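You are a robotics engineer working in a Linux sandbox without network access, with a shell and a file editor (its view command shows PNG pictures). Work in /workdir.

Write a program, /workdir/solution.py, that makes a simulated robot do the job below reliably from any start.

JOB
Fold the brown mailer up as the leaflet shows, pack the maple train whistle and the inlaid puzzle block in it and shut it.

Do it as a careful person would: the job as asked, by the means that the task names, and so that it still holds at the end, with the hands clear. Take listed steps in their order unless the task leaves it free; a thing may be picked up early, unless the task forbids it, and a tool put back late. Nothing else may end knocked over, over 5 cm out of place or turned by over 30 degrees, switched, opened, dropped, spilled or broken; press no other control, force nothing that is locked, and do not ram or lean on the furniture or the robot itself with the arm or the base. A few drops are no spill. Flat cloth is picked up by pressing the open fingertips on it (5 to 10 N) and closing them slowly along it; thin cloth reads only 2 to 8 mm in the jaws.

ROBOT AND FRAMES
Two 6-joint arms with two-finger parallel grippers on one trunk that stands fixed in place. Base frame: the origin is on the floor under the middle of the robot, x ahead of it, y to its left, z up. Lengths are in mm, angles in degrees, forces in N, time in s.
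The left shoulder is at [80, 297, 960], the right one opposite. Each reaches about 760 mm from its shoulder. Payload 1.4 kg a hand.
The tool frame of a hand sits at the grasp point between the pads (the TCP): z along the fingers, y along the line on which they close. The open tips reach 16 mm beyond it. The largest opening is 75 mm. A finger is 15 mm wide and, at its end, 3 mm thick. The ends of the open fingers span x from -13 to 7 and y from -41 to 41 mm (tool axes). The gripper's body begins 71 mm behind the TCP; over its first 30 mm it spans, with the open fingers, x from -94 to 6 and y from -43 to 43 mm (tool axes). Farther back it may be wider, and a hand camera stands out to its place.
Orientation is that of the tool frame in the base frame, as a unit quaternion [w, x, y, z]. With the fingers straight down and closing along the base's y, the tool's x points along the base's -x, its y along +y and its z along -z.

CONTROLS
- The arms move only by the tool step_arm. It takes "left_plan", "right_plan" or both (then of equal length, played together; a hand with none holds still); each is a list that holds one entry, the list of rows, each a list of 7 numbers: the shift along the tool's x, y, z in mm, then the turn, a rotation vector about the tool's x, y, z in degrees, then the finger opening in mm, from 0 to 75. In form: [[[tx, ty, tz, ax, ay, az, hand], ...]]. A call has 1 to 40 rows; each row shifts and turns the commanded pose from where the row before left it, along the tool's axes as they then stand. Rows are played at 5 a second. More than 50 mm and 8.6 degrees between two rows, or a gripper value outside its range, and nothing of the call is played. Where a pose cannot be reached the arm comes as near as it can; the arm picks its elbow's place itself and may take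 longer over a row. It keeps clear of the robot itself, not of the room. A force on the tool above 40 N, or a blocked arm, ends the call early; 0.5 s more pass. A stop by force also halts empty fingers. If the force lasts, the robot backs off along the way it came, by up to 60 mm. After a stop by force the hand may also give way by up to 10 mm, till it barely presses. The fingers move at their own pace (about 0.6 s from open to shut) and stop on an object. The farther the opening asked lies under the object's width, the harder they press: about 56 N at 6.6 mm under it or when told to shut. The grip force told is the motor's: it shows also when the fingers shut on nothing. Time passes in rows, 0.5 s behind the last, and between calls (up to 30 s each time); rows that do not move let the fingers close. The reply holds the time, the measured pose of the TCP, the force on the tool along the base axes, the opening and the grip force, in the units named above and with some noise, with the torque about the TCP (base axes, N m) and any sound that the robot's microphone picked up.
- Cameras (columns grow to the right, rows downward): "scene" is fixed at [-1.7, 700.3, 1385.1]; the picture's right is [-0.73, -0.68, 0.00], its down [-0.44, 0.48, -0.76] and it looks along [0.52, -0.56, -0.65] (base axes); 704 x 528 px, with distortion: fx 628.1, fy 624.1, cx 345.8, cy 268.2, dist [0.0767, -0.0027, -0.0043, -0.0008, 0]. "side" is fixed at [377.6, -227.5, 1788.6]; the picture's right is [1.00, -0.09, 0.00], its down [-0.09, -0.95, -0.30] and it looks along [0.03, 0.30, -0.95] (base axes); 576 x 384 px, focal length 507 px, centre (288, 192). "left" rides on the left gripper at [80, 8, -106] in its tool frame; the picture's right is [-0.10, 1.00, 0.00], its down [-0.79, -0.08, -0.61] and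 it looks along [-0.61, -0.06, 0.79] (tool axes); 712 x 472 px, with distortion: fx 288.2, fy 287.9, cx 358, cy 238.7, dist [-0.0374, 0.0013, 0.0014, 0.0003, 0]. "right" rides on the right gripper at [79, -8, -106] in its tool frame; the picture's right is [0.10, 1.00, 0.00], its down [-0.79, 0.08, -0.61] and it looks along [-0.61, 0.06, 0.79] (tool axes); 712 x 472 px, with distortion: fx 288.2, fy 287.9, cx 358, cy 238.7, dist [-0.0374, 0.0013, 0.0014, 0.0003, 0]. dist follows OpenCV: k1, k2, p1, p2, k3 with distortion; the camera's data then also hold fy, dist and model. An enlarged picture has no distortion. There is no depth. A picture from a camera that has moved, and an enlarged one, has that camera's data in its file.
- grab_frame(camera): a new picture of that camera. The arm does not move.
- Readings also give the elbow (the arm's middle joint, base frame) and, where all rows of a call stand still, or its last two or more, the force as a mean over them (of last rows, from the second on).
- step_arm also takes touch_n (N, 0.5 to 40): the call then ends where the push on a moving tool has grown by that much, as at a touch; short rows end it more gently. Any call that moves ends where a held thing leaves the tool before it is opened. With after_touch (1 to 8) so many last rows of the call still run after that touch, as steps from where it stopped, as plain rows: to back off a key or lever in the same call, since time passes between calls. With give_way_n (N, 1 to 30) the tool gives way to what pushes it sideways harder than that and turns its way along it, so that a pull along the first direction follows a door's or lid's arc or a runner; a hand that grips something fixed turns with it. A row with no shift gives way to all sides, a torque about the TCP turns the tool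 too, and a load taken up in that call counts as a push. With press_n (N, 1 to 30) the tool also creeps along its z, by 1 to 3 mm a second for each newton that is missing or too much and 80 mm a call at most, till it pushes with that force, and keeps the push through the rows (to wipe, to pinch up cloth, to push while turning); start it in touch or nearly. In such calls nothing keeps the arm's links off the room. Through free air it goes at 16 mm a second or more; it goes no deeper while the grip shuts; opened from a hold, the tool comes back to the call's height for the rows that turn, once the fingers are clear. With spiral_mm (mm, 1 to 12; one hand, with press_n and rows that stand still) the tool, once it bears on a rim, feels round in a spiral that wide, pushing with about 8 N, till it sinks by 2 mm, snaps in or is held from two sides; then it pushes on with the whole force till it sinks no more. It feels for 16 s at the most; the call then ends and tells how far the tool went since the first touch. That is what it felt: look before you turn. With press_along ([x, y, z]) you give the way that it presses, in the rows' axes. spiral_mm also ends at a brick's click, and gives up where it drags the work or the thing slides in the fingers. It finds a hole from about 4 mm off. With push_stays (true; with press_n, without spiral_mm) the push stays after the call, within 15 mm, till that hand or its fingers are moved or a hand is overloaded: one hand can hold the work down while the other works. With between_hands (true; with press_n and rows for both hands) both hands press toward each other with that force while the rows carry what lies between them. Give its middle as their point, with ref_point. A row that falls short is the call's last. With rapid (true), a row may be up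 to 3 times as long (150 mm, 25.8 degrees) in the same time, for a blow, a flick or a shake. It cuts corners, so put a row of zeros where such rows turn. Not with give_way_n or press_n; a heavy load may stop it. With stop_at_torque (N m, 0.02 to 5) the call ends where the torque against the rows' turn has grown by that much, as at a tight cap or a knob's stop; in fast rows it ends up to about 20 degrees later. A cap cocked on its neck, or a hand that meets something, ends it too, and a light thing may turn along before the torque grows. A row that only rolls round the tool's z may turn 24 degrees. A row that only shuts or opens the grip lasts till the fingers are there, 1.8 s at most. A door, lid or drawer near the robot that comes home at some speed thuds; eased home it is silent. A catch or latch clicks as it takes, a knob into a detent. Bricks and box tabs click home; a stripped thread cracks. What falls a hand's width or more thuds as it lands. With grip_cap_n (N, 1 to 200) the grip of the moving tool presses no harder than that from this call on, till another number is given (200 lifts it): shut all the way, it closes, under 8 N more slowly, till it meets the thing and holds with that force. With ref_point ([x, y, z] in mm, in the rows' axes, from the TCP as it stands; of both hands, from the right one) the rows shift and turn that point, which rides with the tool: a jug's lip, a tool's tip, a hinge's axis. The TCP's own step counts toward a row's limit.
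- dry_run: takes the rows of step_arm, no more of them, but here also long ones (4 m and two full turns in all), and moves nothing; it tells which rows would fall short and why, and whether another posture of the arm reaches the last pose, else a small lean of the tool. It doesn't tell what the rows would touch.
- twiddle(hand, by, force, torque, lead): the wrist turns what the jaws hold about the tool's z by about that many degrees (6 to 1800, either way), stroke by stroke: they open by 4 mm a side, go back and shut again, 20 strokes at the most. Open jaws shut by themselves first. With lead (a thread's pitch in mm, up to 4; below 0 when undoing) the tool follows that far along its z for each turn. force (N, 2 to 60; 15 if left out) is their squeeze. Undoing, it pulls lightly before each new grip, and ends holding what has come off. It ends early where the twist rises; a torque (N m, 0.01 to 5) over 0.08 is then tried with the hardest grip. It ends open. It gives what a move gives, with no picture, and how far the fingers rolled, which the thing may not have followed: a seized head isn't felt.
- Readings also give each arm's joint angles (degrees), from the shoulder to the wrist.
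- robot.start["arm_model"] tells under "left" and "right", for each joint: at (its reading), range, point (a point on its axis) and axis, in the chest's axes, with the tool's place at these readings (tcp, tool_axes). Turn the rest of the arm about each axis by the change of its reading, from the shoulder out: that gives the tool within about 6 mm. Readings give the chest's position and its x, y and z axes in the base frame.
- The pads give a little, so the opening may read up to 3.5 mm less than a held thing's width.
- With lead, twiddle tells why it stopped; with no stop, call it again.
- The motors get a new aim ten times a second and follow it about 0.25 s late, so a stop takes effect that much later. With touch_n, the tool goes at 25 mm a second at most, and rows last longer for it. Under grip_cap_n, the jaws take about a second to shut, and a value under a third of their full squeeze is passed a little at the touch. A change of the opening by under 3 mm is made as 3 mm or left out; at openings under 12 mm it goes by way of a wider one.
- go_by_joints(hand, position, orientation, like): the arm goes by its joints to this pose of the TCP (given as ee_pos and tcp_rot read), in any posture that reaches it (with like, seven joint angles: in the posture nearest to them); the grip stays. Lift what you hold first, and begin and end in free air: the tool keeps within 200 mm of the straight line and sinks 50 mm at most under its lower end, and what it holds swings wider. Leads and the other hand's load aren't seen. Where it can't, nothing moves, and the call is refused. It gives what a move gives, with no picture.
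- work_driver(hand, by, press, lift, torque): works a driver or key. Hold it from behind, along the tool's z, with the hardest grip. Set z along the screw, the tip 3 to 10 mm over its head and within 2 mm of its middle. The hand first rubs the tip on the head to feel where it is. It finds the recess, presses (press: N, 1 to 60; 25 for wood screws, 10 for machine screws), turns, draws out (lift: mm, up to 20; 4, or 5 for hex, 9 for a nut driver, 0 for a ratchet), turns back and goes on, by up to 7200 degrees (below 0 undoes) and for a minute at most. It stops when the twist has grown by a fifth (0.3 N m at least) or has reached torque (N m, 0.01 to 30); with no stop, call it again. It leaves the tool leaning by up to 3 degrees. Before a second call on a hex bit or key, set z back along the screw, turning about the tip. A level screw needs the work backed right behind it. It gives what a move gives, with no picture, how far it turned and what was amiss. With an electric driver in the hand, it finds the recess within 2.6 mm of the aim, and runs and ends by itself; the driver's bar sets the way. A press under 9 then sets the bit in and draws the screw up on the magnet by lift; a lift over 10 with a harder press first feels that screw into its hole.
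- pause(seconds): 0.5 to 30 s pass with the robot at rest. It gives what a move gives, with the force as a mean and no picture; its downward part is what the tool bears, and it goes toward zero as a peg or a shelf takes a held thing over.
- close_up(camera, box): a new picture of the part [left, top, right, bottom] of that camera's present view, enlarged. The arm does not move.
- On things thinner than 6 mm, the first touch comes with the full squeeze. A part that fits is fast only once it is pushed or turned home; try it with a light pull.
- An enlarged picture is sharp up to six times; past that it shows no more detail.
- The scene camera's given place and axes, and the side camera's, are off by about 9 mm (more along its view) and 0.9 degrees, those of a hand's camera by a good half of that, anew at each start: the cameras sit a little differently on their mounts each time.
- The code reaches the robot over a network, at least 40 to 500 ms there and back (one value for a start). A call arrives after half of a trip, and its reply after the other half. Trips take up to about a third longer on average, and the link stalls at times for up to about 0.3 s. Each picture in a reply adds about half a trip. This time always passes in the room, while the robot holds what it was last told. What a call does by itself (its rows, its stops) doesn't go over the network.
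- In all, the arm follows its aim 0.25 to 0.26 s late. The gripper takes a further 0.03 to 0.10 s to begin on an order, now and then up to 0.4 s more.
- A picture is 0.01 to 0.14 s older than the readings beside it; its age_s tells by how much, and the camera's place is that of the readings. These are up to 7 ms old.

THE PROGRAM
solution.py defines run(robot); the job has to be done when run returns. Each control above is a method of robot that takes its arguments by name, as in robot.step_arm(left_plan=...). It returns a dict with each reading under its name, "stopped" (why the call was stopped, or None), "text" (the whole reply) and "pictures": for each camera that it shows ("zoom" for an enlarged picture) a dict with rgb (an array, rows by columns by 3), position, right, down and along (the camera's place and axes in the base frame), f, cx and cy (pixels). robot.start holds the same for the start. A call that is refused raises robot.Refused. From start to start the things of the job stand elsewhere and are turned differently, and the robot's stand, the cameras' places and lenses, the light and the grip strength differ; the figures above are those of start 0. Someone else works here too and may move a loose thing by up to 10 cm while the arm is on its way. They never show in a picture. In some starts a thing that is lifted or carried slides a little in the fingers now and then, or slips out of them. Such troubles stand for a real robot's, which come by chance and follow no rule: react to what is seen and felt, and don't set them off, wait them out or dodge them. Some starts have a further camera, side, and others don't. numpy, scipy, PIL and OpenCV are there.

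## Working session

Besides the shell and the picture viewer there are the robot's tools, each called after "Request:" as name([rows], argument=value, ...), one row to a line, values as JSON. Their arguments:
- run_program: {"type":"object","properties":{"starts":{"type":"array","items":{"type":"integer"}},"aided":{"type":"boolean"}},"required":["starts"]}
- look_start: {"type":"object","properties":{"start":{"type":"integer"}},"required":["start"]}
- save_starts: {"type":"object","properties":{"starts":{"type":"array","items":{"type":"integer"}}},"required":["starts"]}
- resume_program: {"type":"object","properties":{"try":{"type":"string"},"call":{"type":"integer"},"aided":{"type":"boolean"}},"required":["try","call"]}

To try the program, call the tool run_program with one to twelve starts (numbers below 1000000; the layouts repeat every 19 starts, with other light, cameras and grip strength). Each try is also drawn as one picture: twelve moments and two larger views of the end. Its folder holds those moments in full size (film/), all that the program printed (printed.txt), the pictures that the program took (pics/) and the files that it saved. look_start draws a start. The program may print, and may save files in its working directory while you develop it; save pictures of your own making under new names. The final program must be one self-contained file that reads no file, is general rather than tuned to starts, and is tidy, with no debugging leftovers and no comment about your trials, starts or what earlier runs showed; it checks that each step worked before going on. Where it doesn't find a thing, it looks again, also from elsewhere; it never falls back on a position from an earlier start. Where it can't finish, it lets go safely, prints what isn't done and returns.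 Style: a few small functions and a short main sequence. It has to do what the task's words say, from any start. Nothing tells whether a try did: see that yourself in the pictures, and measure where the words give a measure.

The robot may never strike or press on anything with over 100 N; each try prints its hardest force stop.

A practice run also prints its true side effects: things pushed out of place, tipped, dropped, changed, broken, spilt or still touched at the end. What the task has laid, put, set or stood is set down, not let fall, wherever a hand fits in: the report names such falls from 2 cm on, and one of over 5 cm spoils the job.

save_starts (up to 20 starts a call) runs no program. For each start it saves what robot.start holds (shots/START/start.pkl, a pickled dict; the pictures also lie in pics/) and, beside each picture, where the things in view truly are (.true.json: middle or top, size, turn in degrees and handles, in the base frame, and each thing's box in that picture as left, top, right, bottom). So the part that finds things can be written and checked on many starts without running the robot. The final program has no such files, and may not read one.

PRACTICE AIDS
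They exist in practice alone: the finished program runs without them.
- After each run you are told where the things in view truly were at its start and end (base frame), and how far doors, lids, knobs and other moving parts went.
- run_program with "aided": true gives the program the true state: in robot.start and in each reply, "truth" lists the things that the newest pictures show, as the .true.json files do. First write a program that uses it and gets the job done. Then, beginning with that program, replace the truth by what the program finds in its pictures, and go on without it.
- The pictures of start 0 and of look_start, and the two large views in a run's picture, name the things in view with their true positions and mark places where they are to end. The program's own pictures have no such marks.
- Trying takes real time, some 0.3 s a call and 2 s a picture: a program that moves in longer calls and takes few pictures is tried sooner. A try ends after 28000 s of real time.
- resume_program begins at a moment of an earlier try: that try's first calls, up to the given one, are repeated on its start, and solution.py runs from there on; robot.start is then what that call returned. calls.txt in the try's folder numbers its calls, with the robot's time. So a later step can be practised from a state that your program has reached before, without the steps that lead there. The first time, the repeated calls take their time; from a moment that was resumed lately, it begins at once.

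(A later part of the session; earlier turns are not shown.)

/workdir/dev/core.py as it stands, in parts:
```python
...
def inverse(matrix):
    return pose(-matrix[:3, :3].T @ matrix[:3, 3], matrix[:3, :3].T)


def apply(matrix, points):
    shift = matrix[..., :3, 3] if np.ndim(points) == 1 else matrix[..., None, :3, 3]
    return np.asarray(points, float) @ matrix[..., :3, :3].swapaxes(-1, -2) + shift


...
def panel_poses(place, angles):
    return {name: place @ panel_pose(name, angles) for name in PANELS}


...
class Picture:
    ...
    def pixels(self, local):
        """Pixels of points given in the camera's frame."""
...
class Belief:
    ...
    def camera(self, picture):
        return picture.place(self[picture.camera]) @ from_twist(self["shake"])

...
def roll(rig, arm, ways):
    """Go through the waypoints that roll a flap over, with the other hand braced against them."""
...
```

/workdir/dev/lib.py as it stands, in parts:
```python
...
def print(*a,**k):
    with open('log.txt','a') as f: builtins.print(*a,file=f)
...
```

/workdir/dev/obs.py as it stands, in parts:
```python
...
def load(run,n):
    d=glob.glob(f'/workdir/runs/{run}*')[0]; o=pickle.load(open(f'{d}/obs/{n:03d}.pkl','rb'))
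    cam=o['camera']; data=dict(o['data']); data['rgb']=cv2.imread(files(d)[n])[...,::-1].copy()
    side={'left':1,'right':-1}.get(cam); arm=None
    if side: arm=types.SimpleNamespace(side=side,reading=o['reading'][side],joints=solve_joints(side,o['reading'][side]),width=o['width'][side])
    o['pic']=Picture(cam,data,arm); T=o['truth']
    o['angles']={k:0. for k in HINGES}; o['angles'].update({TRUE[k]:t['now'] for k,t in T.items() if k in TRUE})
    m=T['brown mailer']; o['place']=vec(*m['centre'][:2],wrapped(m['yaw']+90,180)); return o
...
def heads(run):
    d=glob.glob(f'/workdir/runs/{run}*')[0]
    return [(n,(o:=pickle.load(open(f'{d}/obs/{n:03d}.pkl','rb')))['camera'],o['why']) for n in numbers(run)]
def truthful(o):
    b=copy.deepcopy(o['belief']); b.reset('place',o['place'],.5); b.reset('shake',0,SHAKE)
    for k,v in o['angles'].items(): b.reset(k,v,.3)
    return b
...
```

View /workdir/my/m.png

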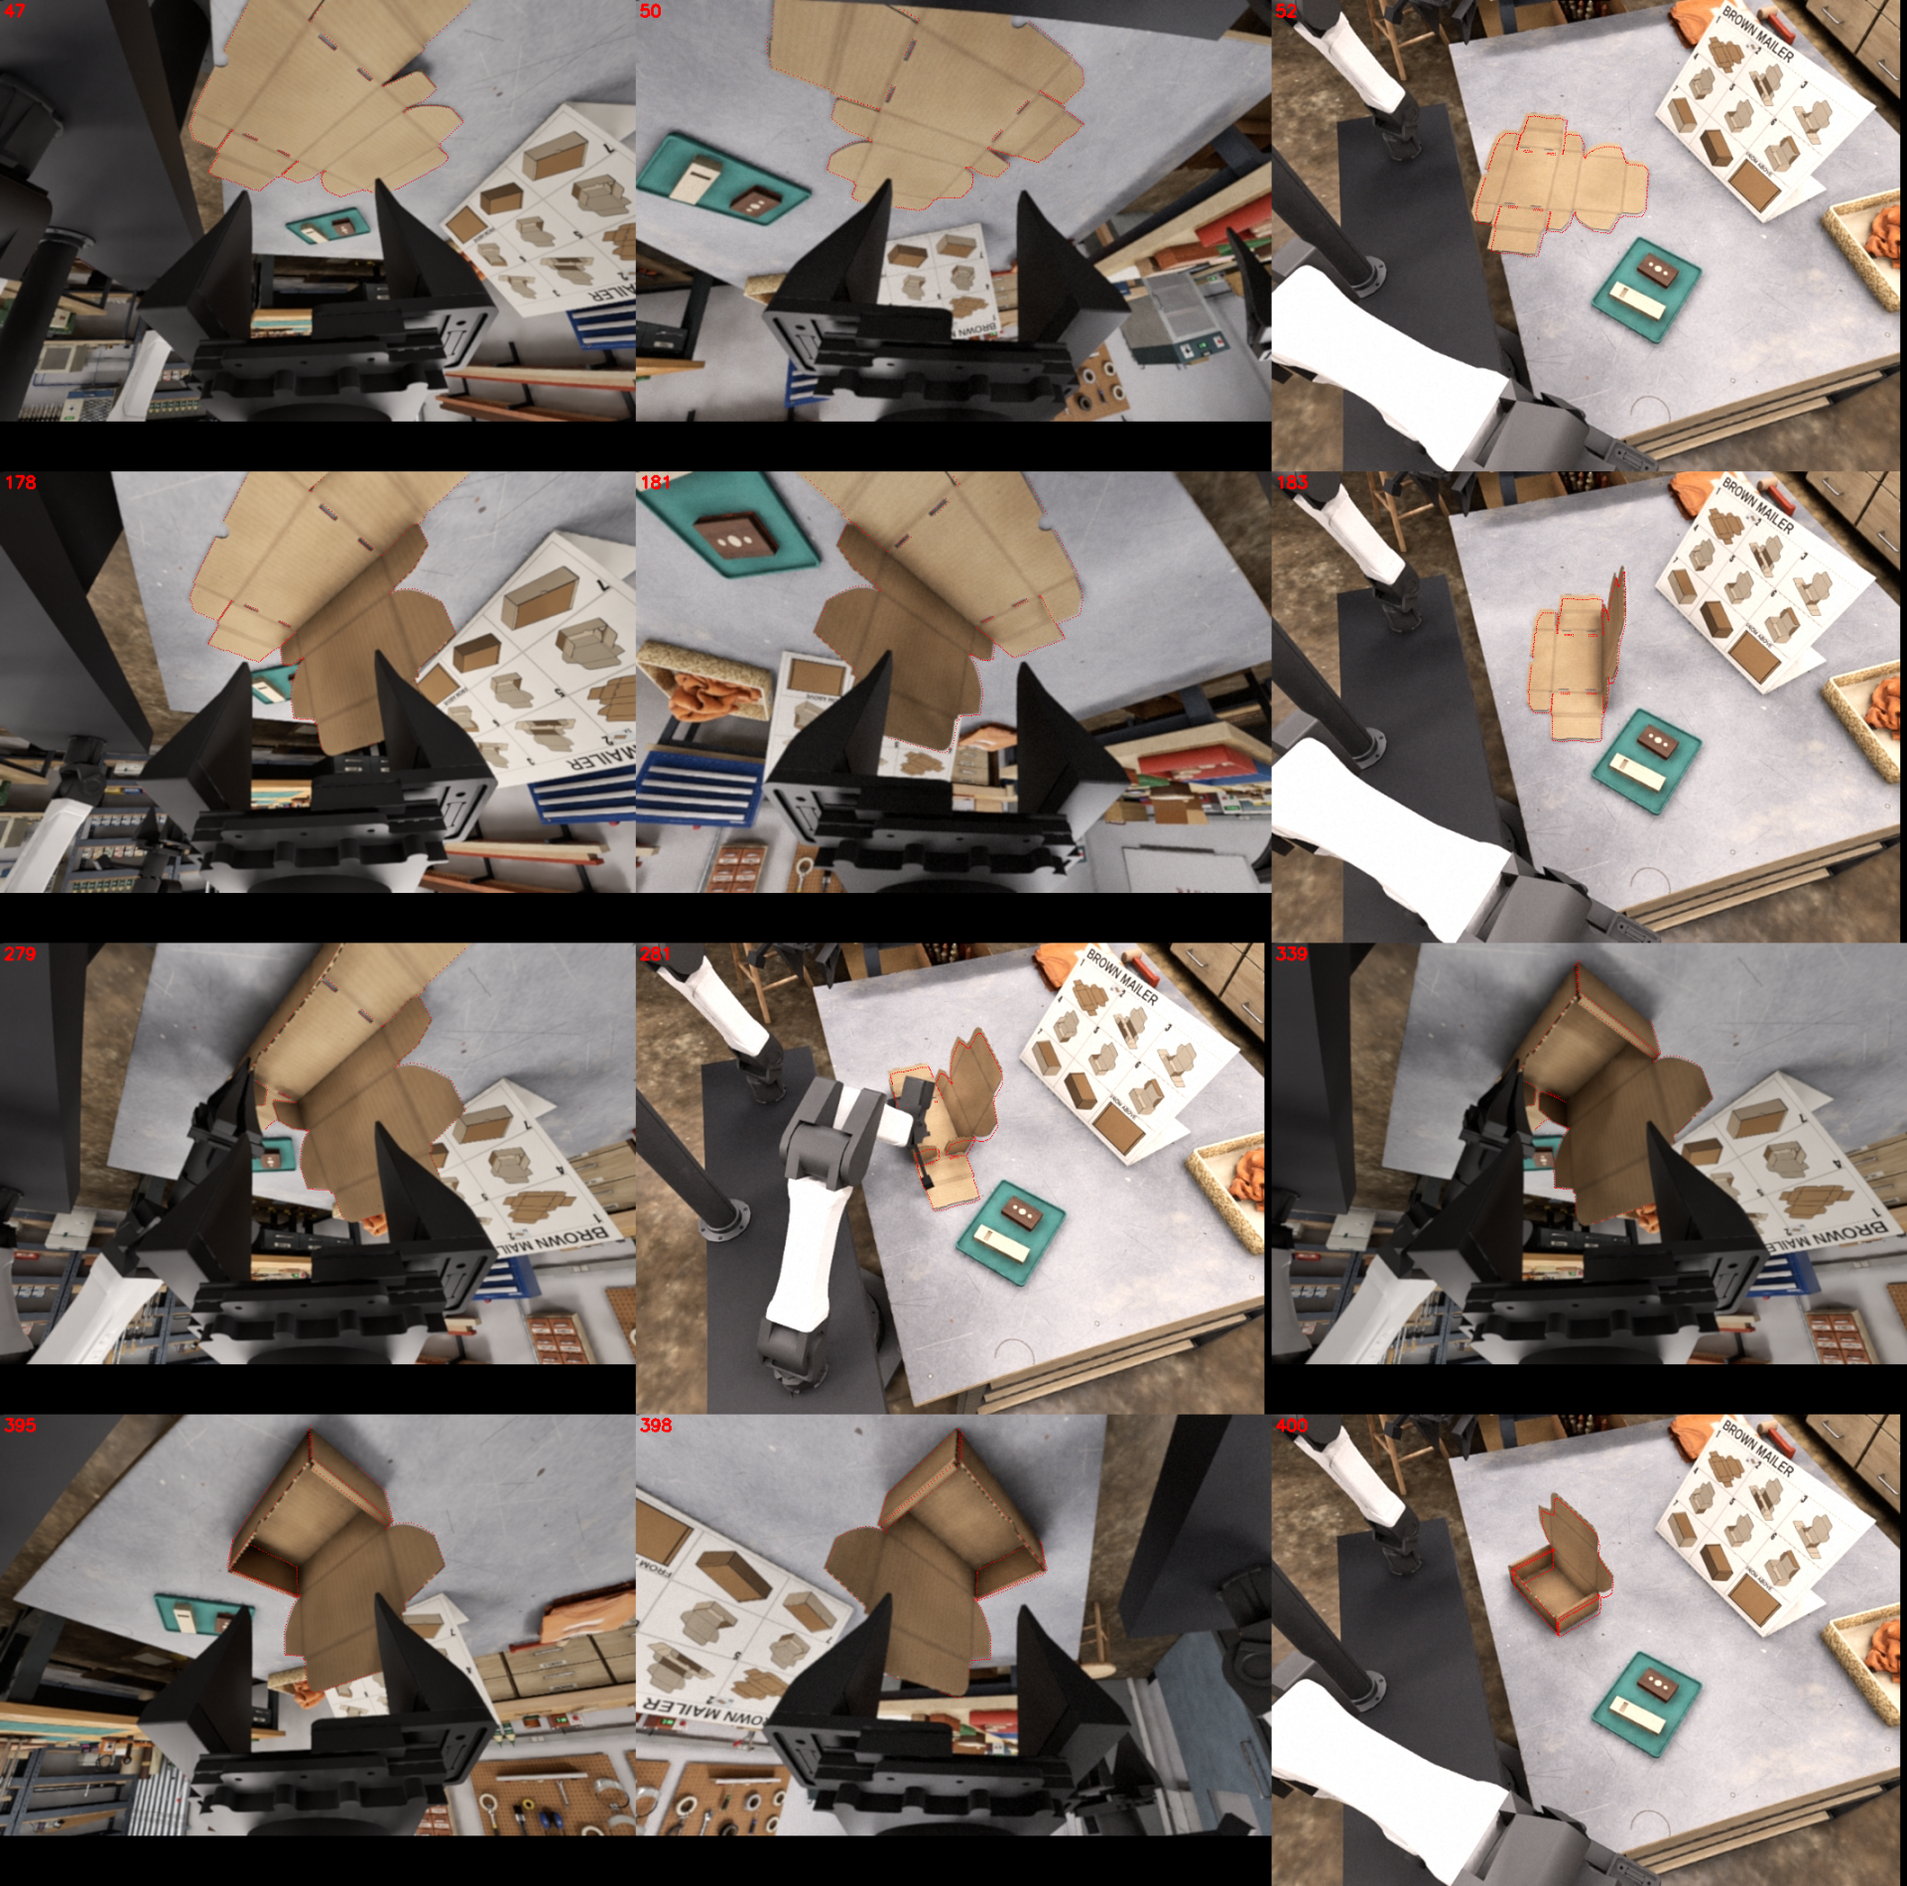

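View /workdir/my/m2.png

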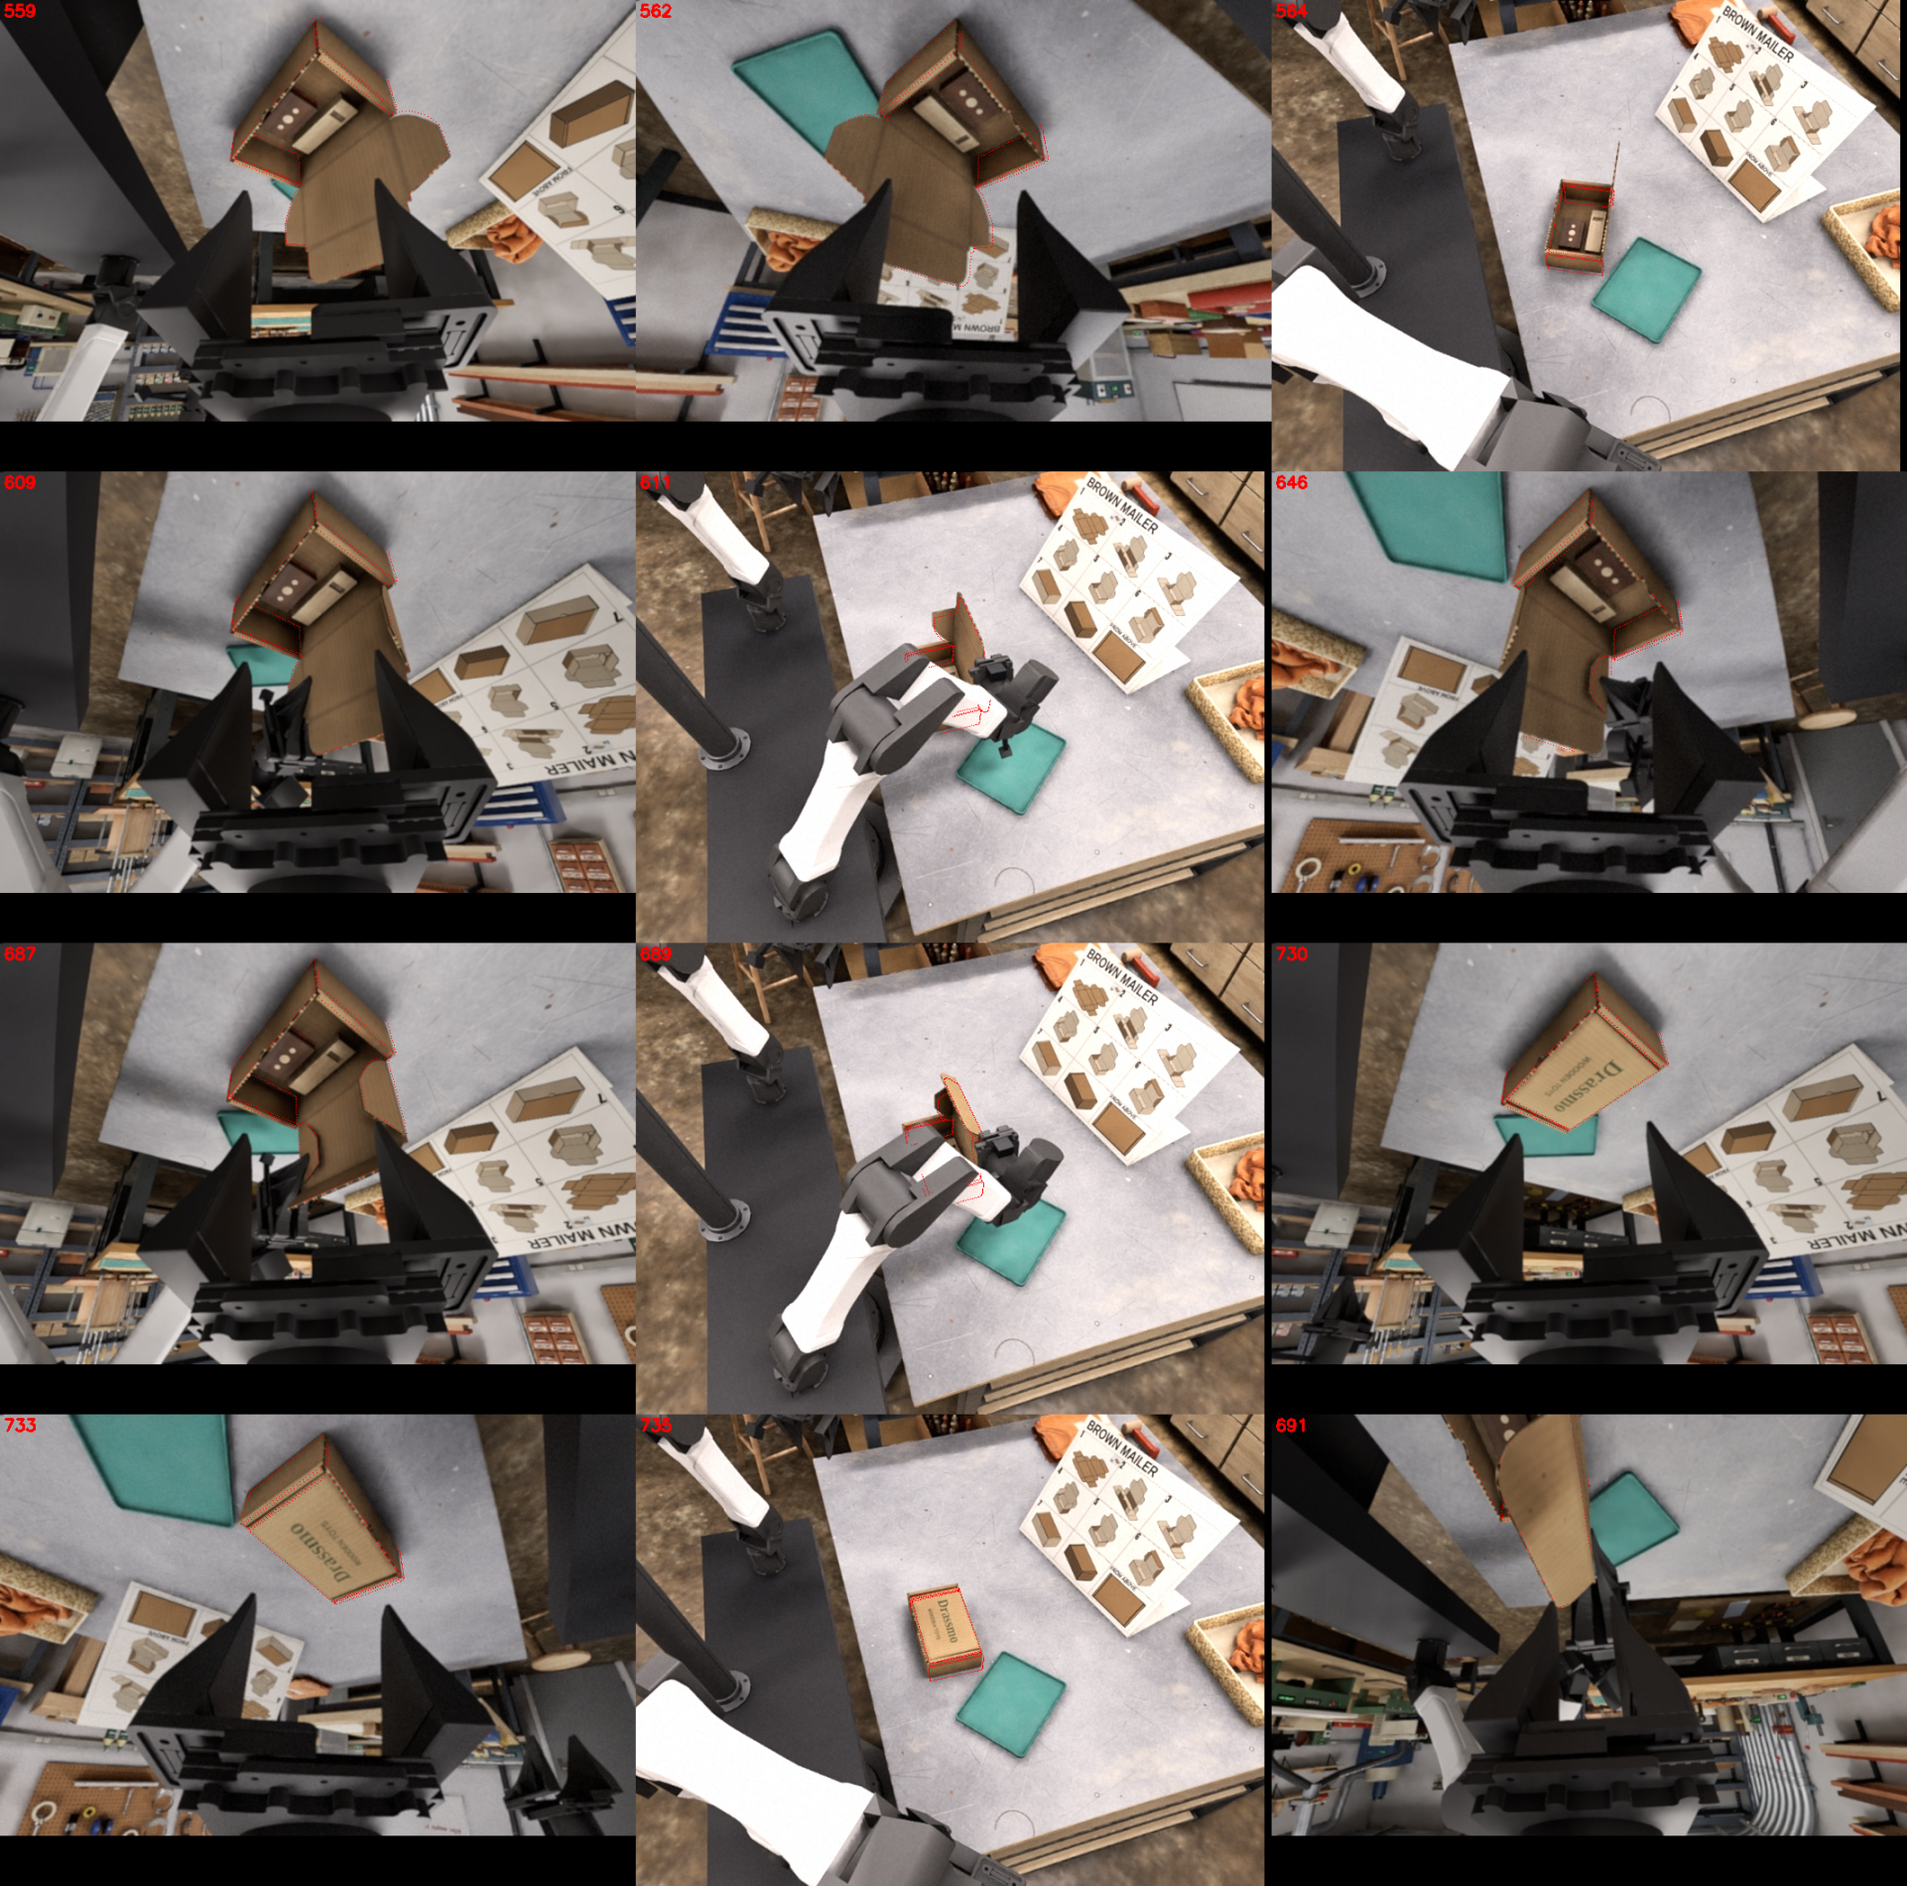

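```bash
cd /workdir/dev; grep -h "MOVED" ../runs/06[012]*/log.txt | head -20; cat > t40.py <<'E'
from obs import *
import matplotlib; matplotlib.use('Agg'); import matplotlib.pyplot as plt
E
python3 -c "import matplotlib" 2>&1; cat > t40.py <<'E'
from obs import *
runs=[os.path.basename(d) for d in sorted(glob.glob('/workdir/runs/062*'))]
for R in runs:
    H=heads(R); last=None; jumps=[]
    for n,c,w in H[:18]:
        o=pickle.load(open(f'/workdir/runs/{R}/obs/{n:03d}.pkl','rb')); m=o['truth']['brown mailer']; p=vec(*m['centre'][:2],m['yaw'])
        if last is not None and abs(p-last).max()>3 and w!='survey': jumps.append((n,c,w,(p-last).round()))
        last=p
    items={}
    for n,c,w in H:
        o=pickle.load(open(f'/workdir/runs/{R}/obs/{n:03d}.pkl','rb'))
        for k,t in o['truth'].items():
            if k in TRUE or k=='brown mailer' or 'centre' not in t: continue
            p=vec(*t['centre'],t.get('yaw',0))
            if k in items and abs(p-items[k]).max()>3 and abs(p-items[k])[:2].max()<130: jumps.append((n,k[:8],w,(p-items[k]).round()))
            items[k]=p
    print(R,*jumps[:6])
E
python3 t40.py
```

```text
!! MOVED [400.  183.  -40.2] [434.  240.  -37.2]
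!! MOVED [434.  240.  -37.2] [453.  288.  -35.2]
!! ITEM MOVED [-11.7  10.4   0.    0.    0.    1. ]
Traceback (most recent call last):
  File "<string>", line 1, in <module>
    import matplotlib
ModuleNotFoundError: No module named 'matplotlib'
062_start38 (499, 'maple tr', 'lay_down', array([  1.,   0., -81.,   0.])) (527, 'inlaid p', 'survey', array([-3., -4.,  0., -3.])) (555, 'maple tr', 'lay_down', array([ 4., -1.,  0.,  0.])) (555, 'inlaid p', 'lay_down', array([  5.,   2., -78.,   0.])) (576, 'maple tr', 'survey', array([ 2., 44.,  0., 26.])) (576, 'inlaid p', 'survey', array([ 3., 21.,  0., 26.]))
062_start41 (455, 'maple tr', 'lay_down', array([  5.,   2., -73.,   0.])) (486, 'inlaid p', 'lay_down', array([  5.,   0., -77.,   0.])) (510, 'maple tr', 'survey', array([ 8., 35.,  0., 30.])) (510, 'inlaid p', 'survey', array([ 9.,  6.,  0., 30.])) (525, 'maple tr', 'survey', array([ 3.,  4.,  0., -1.])) (525, 'inlaid p', 'survey', array([3., 4., 0., 0.]))
062_start43
062_start44 (490, 'maple tr', 'lay_down', array([  1.,  -2., -71.,   0.])) (516, 'inlaid p', 'survey', array([35.,  3.,  0.,  4.])) (516, 'order tr', 'survey', array([4., 1., 0., 0.])) (538, 'inlaid p', 'survey', array([32.,  8.,  0., -1.])) (538, 'order tr', 'survey', array([32., 10.,  0., -1.])) (550, 'inlaid p', 'spot', array([ 7., 14.,  0.,  1.]))
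062_start45 (563, 'maple tr', 'lay_down', array([  4.,   2., -87.,  -1.])) (590, 'inlaid p', 'lay_down', array([  0.,  -1., -83.,   1.])) (614, 'maple tr', 'survey', array([12., 16.,  0., 30.])) (614, 'inlaid p', 'survey', array([ 15., -12.,   0.,  30.])) (670, 'maple tr', 'survey', array([ 2., -4.,  1.,  3.])) (670, 'inlaid p', 'survey', array([ 2., -6.,  1.,  3.]))
062_start46
062_start48 (509, 'maple tr', 'lay_down', array([  2.,   0., -88.,   0.])) (544, 'maple tr', 'lay_down', array([ 4., -2.,  0.,  0.])) (544, 'inlaid p', 'lay_down', array([  6.,   0., -81.,   0.])) (568, 'maple tr', 'survey', array([ 4., 13.,  0., 29.])) (568, 'inlaid p', 'survey', array([  5., -12.,   0.,  30.])) (619, 'inlaid p', 'survey', array([ 1., -4.,  1.,  3.]))
062_start50 (500, 'order tr', 'glance', array([ 4., -3.,  0.,  0.])) (504, 'maple tr', 'lay_down', array([ -1.,   2., -86.,   0.])) (533, 'inlaid p', 'lay_down', array([  1.,   0., -79.,  -1.])) (554, 'maple tr', 'survey', array([ 8.,  9.,  0., 29.])) (554, 'inlaid p', 'survey', array([ 20., -17.,   0.,  30.])) (604, 'maple tr', 'survey', array([ 1., -5.,  1.,  3.]))
062_start51 (535, 'maple tr', 'lay_down', array([  5.,   1., -78.,   0.])) (562, 'inlaid p', 'lay_down', array([ -1.,   1., -88.,   0.])) (584, 'maple tr', 'survey', array([15., 46.,  0., 29.])) (584, 'inlaid p', 'survey', array([15., 18.,  0., 29.])) (636, 'inlaid p', 'survey', array([ 3., -6.,  1.,  3.])) (698, 'inlaid p', 'survey', array([-5.,  3., -1., -3.]))
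062_start53 (535, 'maple tr', 'survey', array([ 2.,  4.,  0., -2.])) (562, 'maple tr', 'lay_down', array([  0.,  -2., -83.,  -2.])) (595, 'inlaid p', 'lay_down', array([  7.,   2., -76.,   0.])) (615, 'maple tr', 'survey', array([10., 23.,  0., 30.])) (615, 'inlaid p', 'survey', array([10., -4.,  0., 31.])) (671, 'maple tr', 'survey', array([ 2., -4.,  1.,  2.]))
062_start55 (128, 'maple tr', 'survey', array([ -4., -19.,   0.,   2.])) (128, 'inlaid p', 'survey', array([ -7., -17.,   0.,   2.])) (212, 'order tr', 'glance', array([ -6., -22.,   0.,   2.])) (566, 'maple tr', 'lay_down', array([  3.,  -1., -80.,   0.])) (596, 'inlaid p', 'lay_down', array([  4.,   1., -75.,   0.])) (619, 'maple tr', 'survey', array([12., 14.,  0., 30.]))
062_start56 (495, 'maple tr', 'lay_down', array([  4.,  -4., -85.,   0.])) (525, 'inlaid p', 'lay_down', array([  5.,   0., -86.,   0.])) (549, 'maple tr', 'survey', array([14., 13.,  0., 28.])) (549, 'inlaid p', 'survey', array([ 14., -13.,   0.,  28.])) (605, 'maple tr', 'survey', array([ 0., -4.,  1.,  3.])) (605, 'inlaid p', 'survey', array([ 1., -7.,  1.,  3.]))
```

```bash
cd /workdir/dev; cat > t41.py <<'E'
from obs import *
runs=[os.path.basename(d) for d in sorted(glob.glob('/workdir/runs/062*'))]
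rng=np.random.default_rng(0)
for R in runs:
    H=[h for h in heads(R) if h[2] in('survey','study')]
    acc={}
    for n,c,w in H[::5]+H[1::7]:
        o=load(R,n); b=truthful(o); p=o['pic']; cam=b.camera(p); poses=panel_poses(b.place,b.angles)
        # board mask by rendering
        m=np.zeros(p.tan.shape,np.uint8)
        for k,M in poses.items():
            cs=PANELS[k].corners; pts=np.concatenate([np.linspace(a,e,6) for a,e in zip(cs,np.roll(cs,-1,0))]); L=apply(inverse(cam)@M,np.column_stack([pts,0*pts[:,0]+1.5]))
            if L[:,2].min()>20: cv2.fillPoly(m,[p.pixels(L).round().astype(np.int32)],1)
        inn=cv2.erode(m,np.ones((15,15))); ring=cv2.dilate(m,np.ones((45,45)))-cv2.dilate(m,np.ones((21,21)))
        rgb=p.rgb+4
        for k,mm in(('in',inn),('out',ring)):
            v=rgb[(mm>0)&(p.blocked==0)]; acc.setdefault((c,k),[]).append(v[rng.integers(0,len(v),1500)] if len(v) else v)
    s=R[4:]
    for c in('left','right','scene'):
        a=np.concatenate(acc[c,'in']); t=np.concatenate(acc[c,'out']); f=lambda v:np.column_stack([np.log(v[:,0]/v[:,2]),np.log(v[:,1]/np.sqrt(v[:,0]*v[:,2]))])*100
        tm=np.median(f(t),0); A=f(a)-tm
        s+=f' |{c[0]} tab{tm.round().astype(int)} L{np.median(t[:,1]):.0f} rb{np.percentile(A[:,0],[8,50,95]).round().astype(int)} g{np.percentile(A[:,1],[5,50,95]).round().astype(int)}'
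    print(s)
E
python3 t41.py
```

```text
start38 |l tab[ 1 -1] L161 rb[38 55 73] g[5 6 8] |r tab[ 0 -2] L164 rb[38 55 72] g[4 6 8] |s tab[ 3 -2] L203 rb[39 53 74] g[4 6 8]
start41 |l tab[ 0 -2] L197 rb[32 53 68] g[3 6 7] |r tab[-3 -1] L181 rb[32 56 68] g[4 6 7] |s tab[ 5 -2] L169 rb[ 32  51 104] g[-2  6  9]
start43 |l tab[-11  -2] L172 rb[35 41 52] g[4 5 5] |r tab[-15   1] L158 rb[-1 37 52] g[-1  4  5] |s tab[-15  -2] L175 rb[35 40 53] g[4 5 5]
start44 |l tab[-4 -1] L192 rb[30 50 62] g[4 5 7] |r tab[-3  0] L199 rb[29 51 63] g[4 6 7] |s tab[-4  0] L212 rb[ 4 37 59] g[0 5 6]
start45 |l tab[-1 -1] L161 rb[40 50 68] g[4 6 8] |r tab[-2 -1] L172 rb[37 50 63] g[5 6 8] |s tab[-10   0] L168 rb[36 49 63] g[4 6 8]
start46 |l tab[-4  0] L157 rb[35 46 59] g[5 6 7] |r tab[-1  0] L184 rb[33 41 60] g[4 6 7] |s tab[-1  0] L196 rb[30 40 59] g[1 6 7]
start48 |l tab[0 0] L180 rb[27 47 63] g[4 6 7] |r tab[-2  0] L227 rb[28 51 68] g[4 6 7] |s tab[ 3 -1] L197 rb[24 44 69] g[0 5 7]
start50 |l tab[-11  -1] L164 rb[37 47 58] g[4 5 7] |r tab[-9  0] L178 rb[36 47 63] g[4 5 7] |s tab[-16   1] L188 rb[ 5 40 60] g[0 5 7]
start51 |l tab[-1 -1] L164 rb[36 49 63] g[5 6 7] |r tab[-3  0] L175 rb[36 51 66] g[5 6 8] |s tab[-6  0] L190 rb[33 47 76] g[0 6 8]
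start53 |l tab[-4 -1] L209 rb[30 49 66] g[4 6 7] |r tab[1 0] L188 rb[28 48 65] g[4 6 7] |s tab[-6  0] L188 rb[24 41 64] g[0 6 7]
start55 |l tab[2 2] L170 rb[33 55 75] g[5 7 9] |r tab[4 1] L197 rb[33 50 73] g[5 7 8] |s tab[3 1] L183 rb[32 47 70] g[1 7 9]
start56 |l tab[-8  0] L156 rb[39 54 70] g[5 6 7] |r tab[-5 -1] L176 rb[39 55 74] g[4 6 8] |s tab[-4 -1] L176 rb[36 48 66] g[1 6 8]
```

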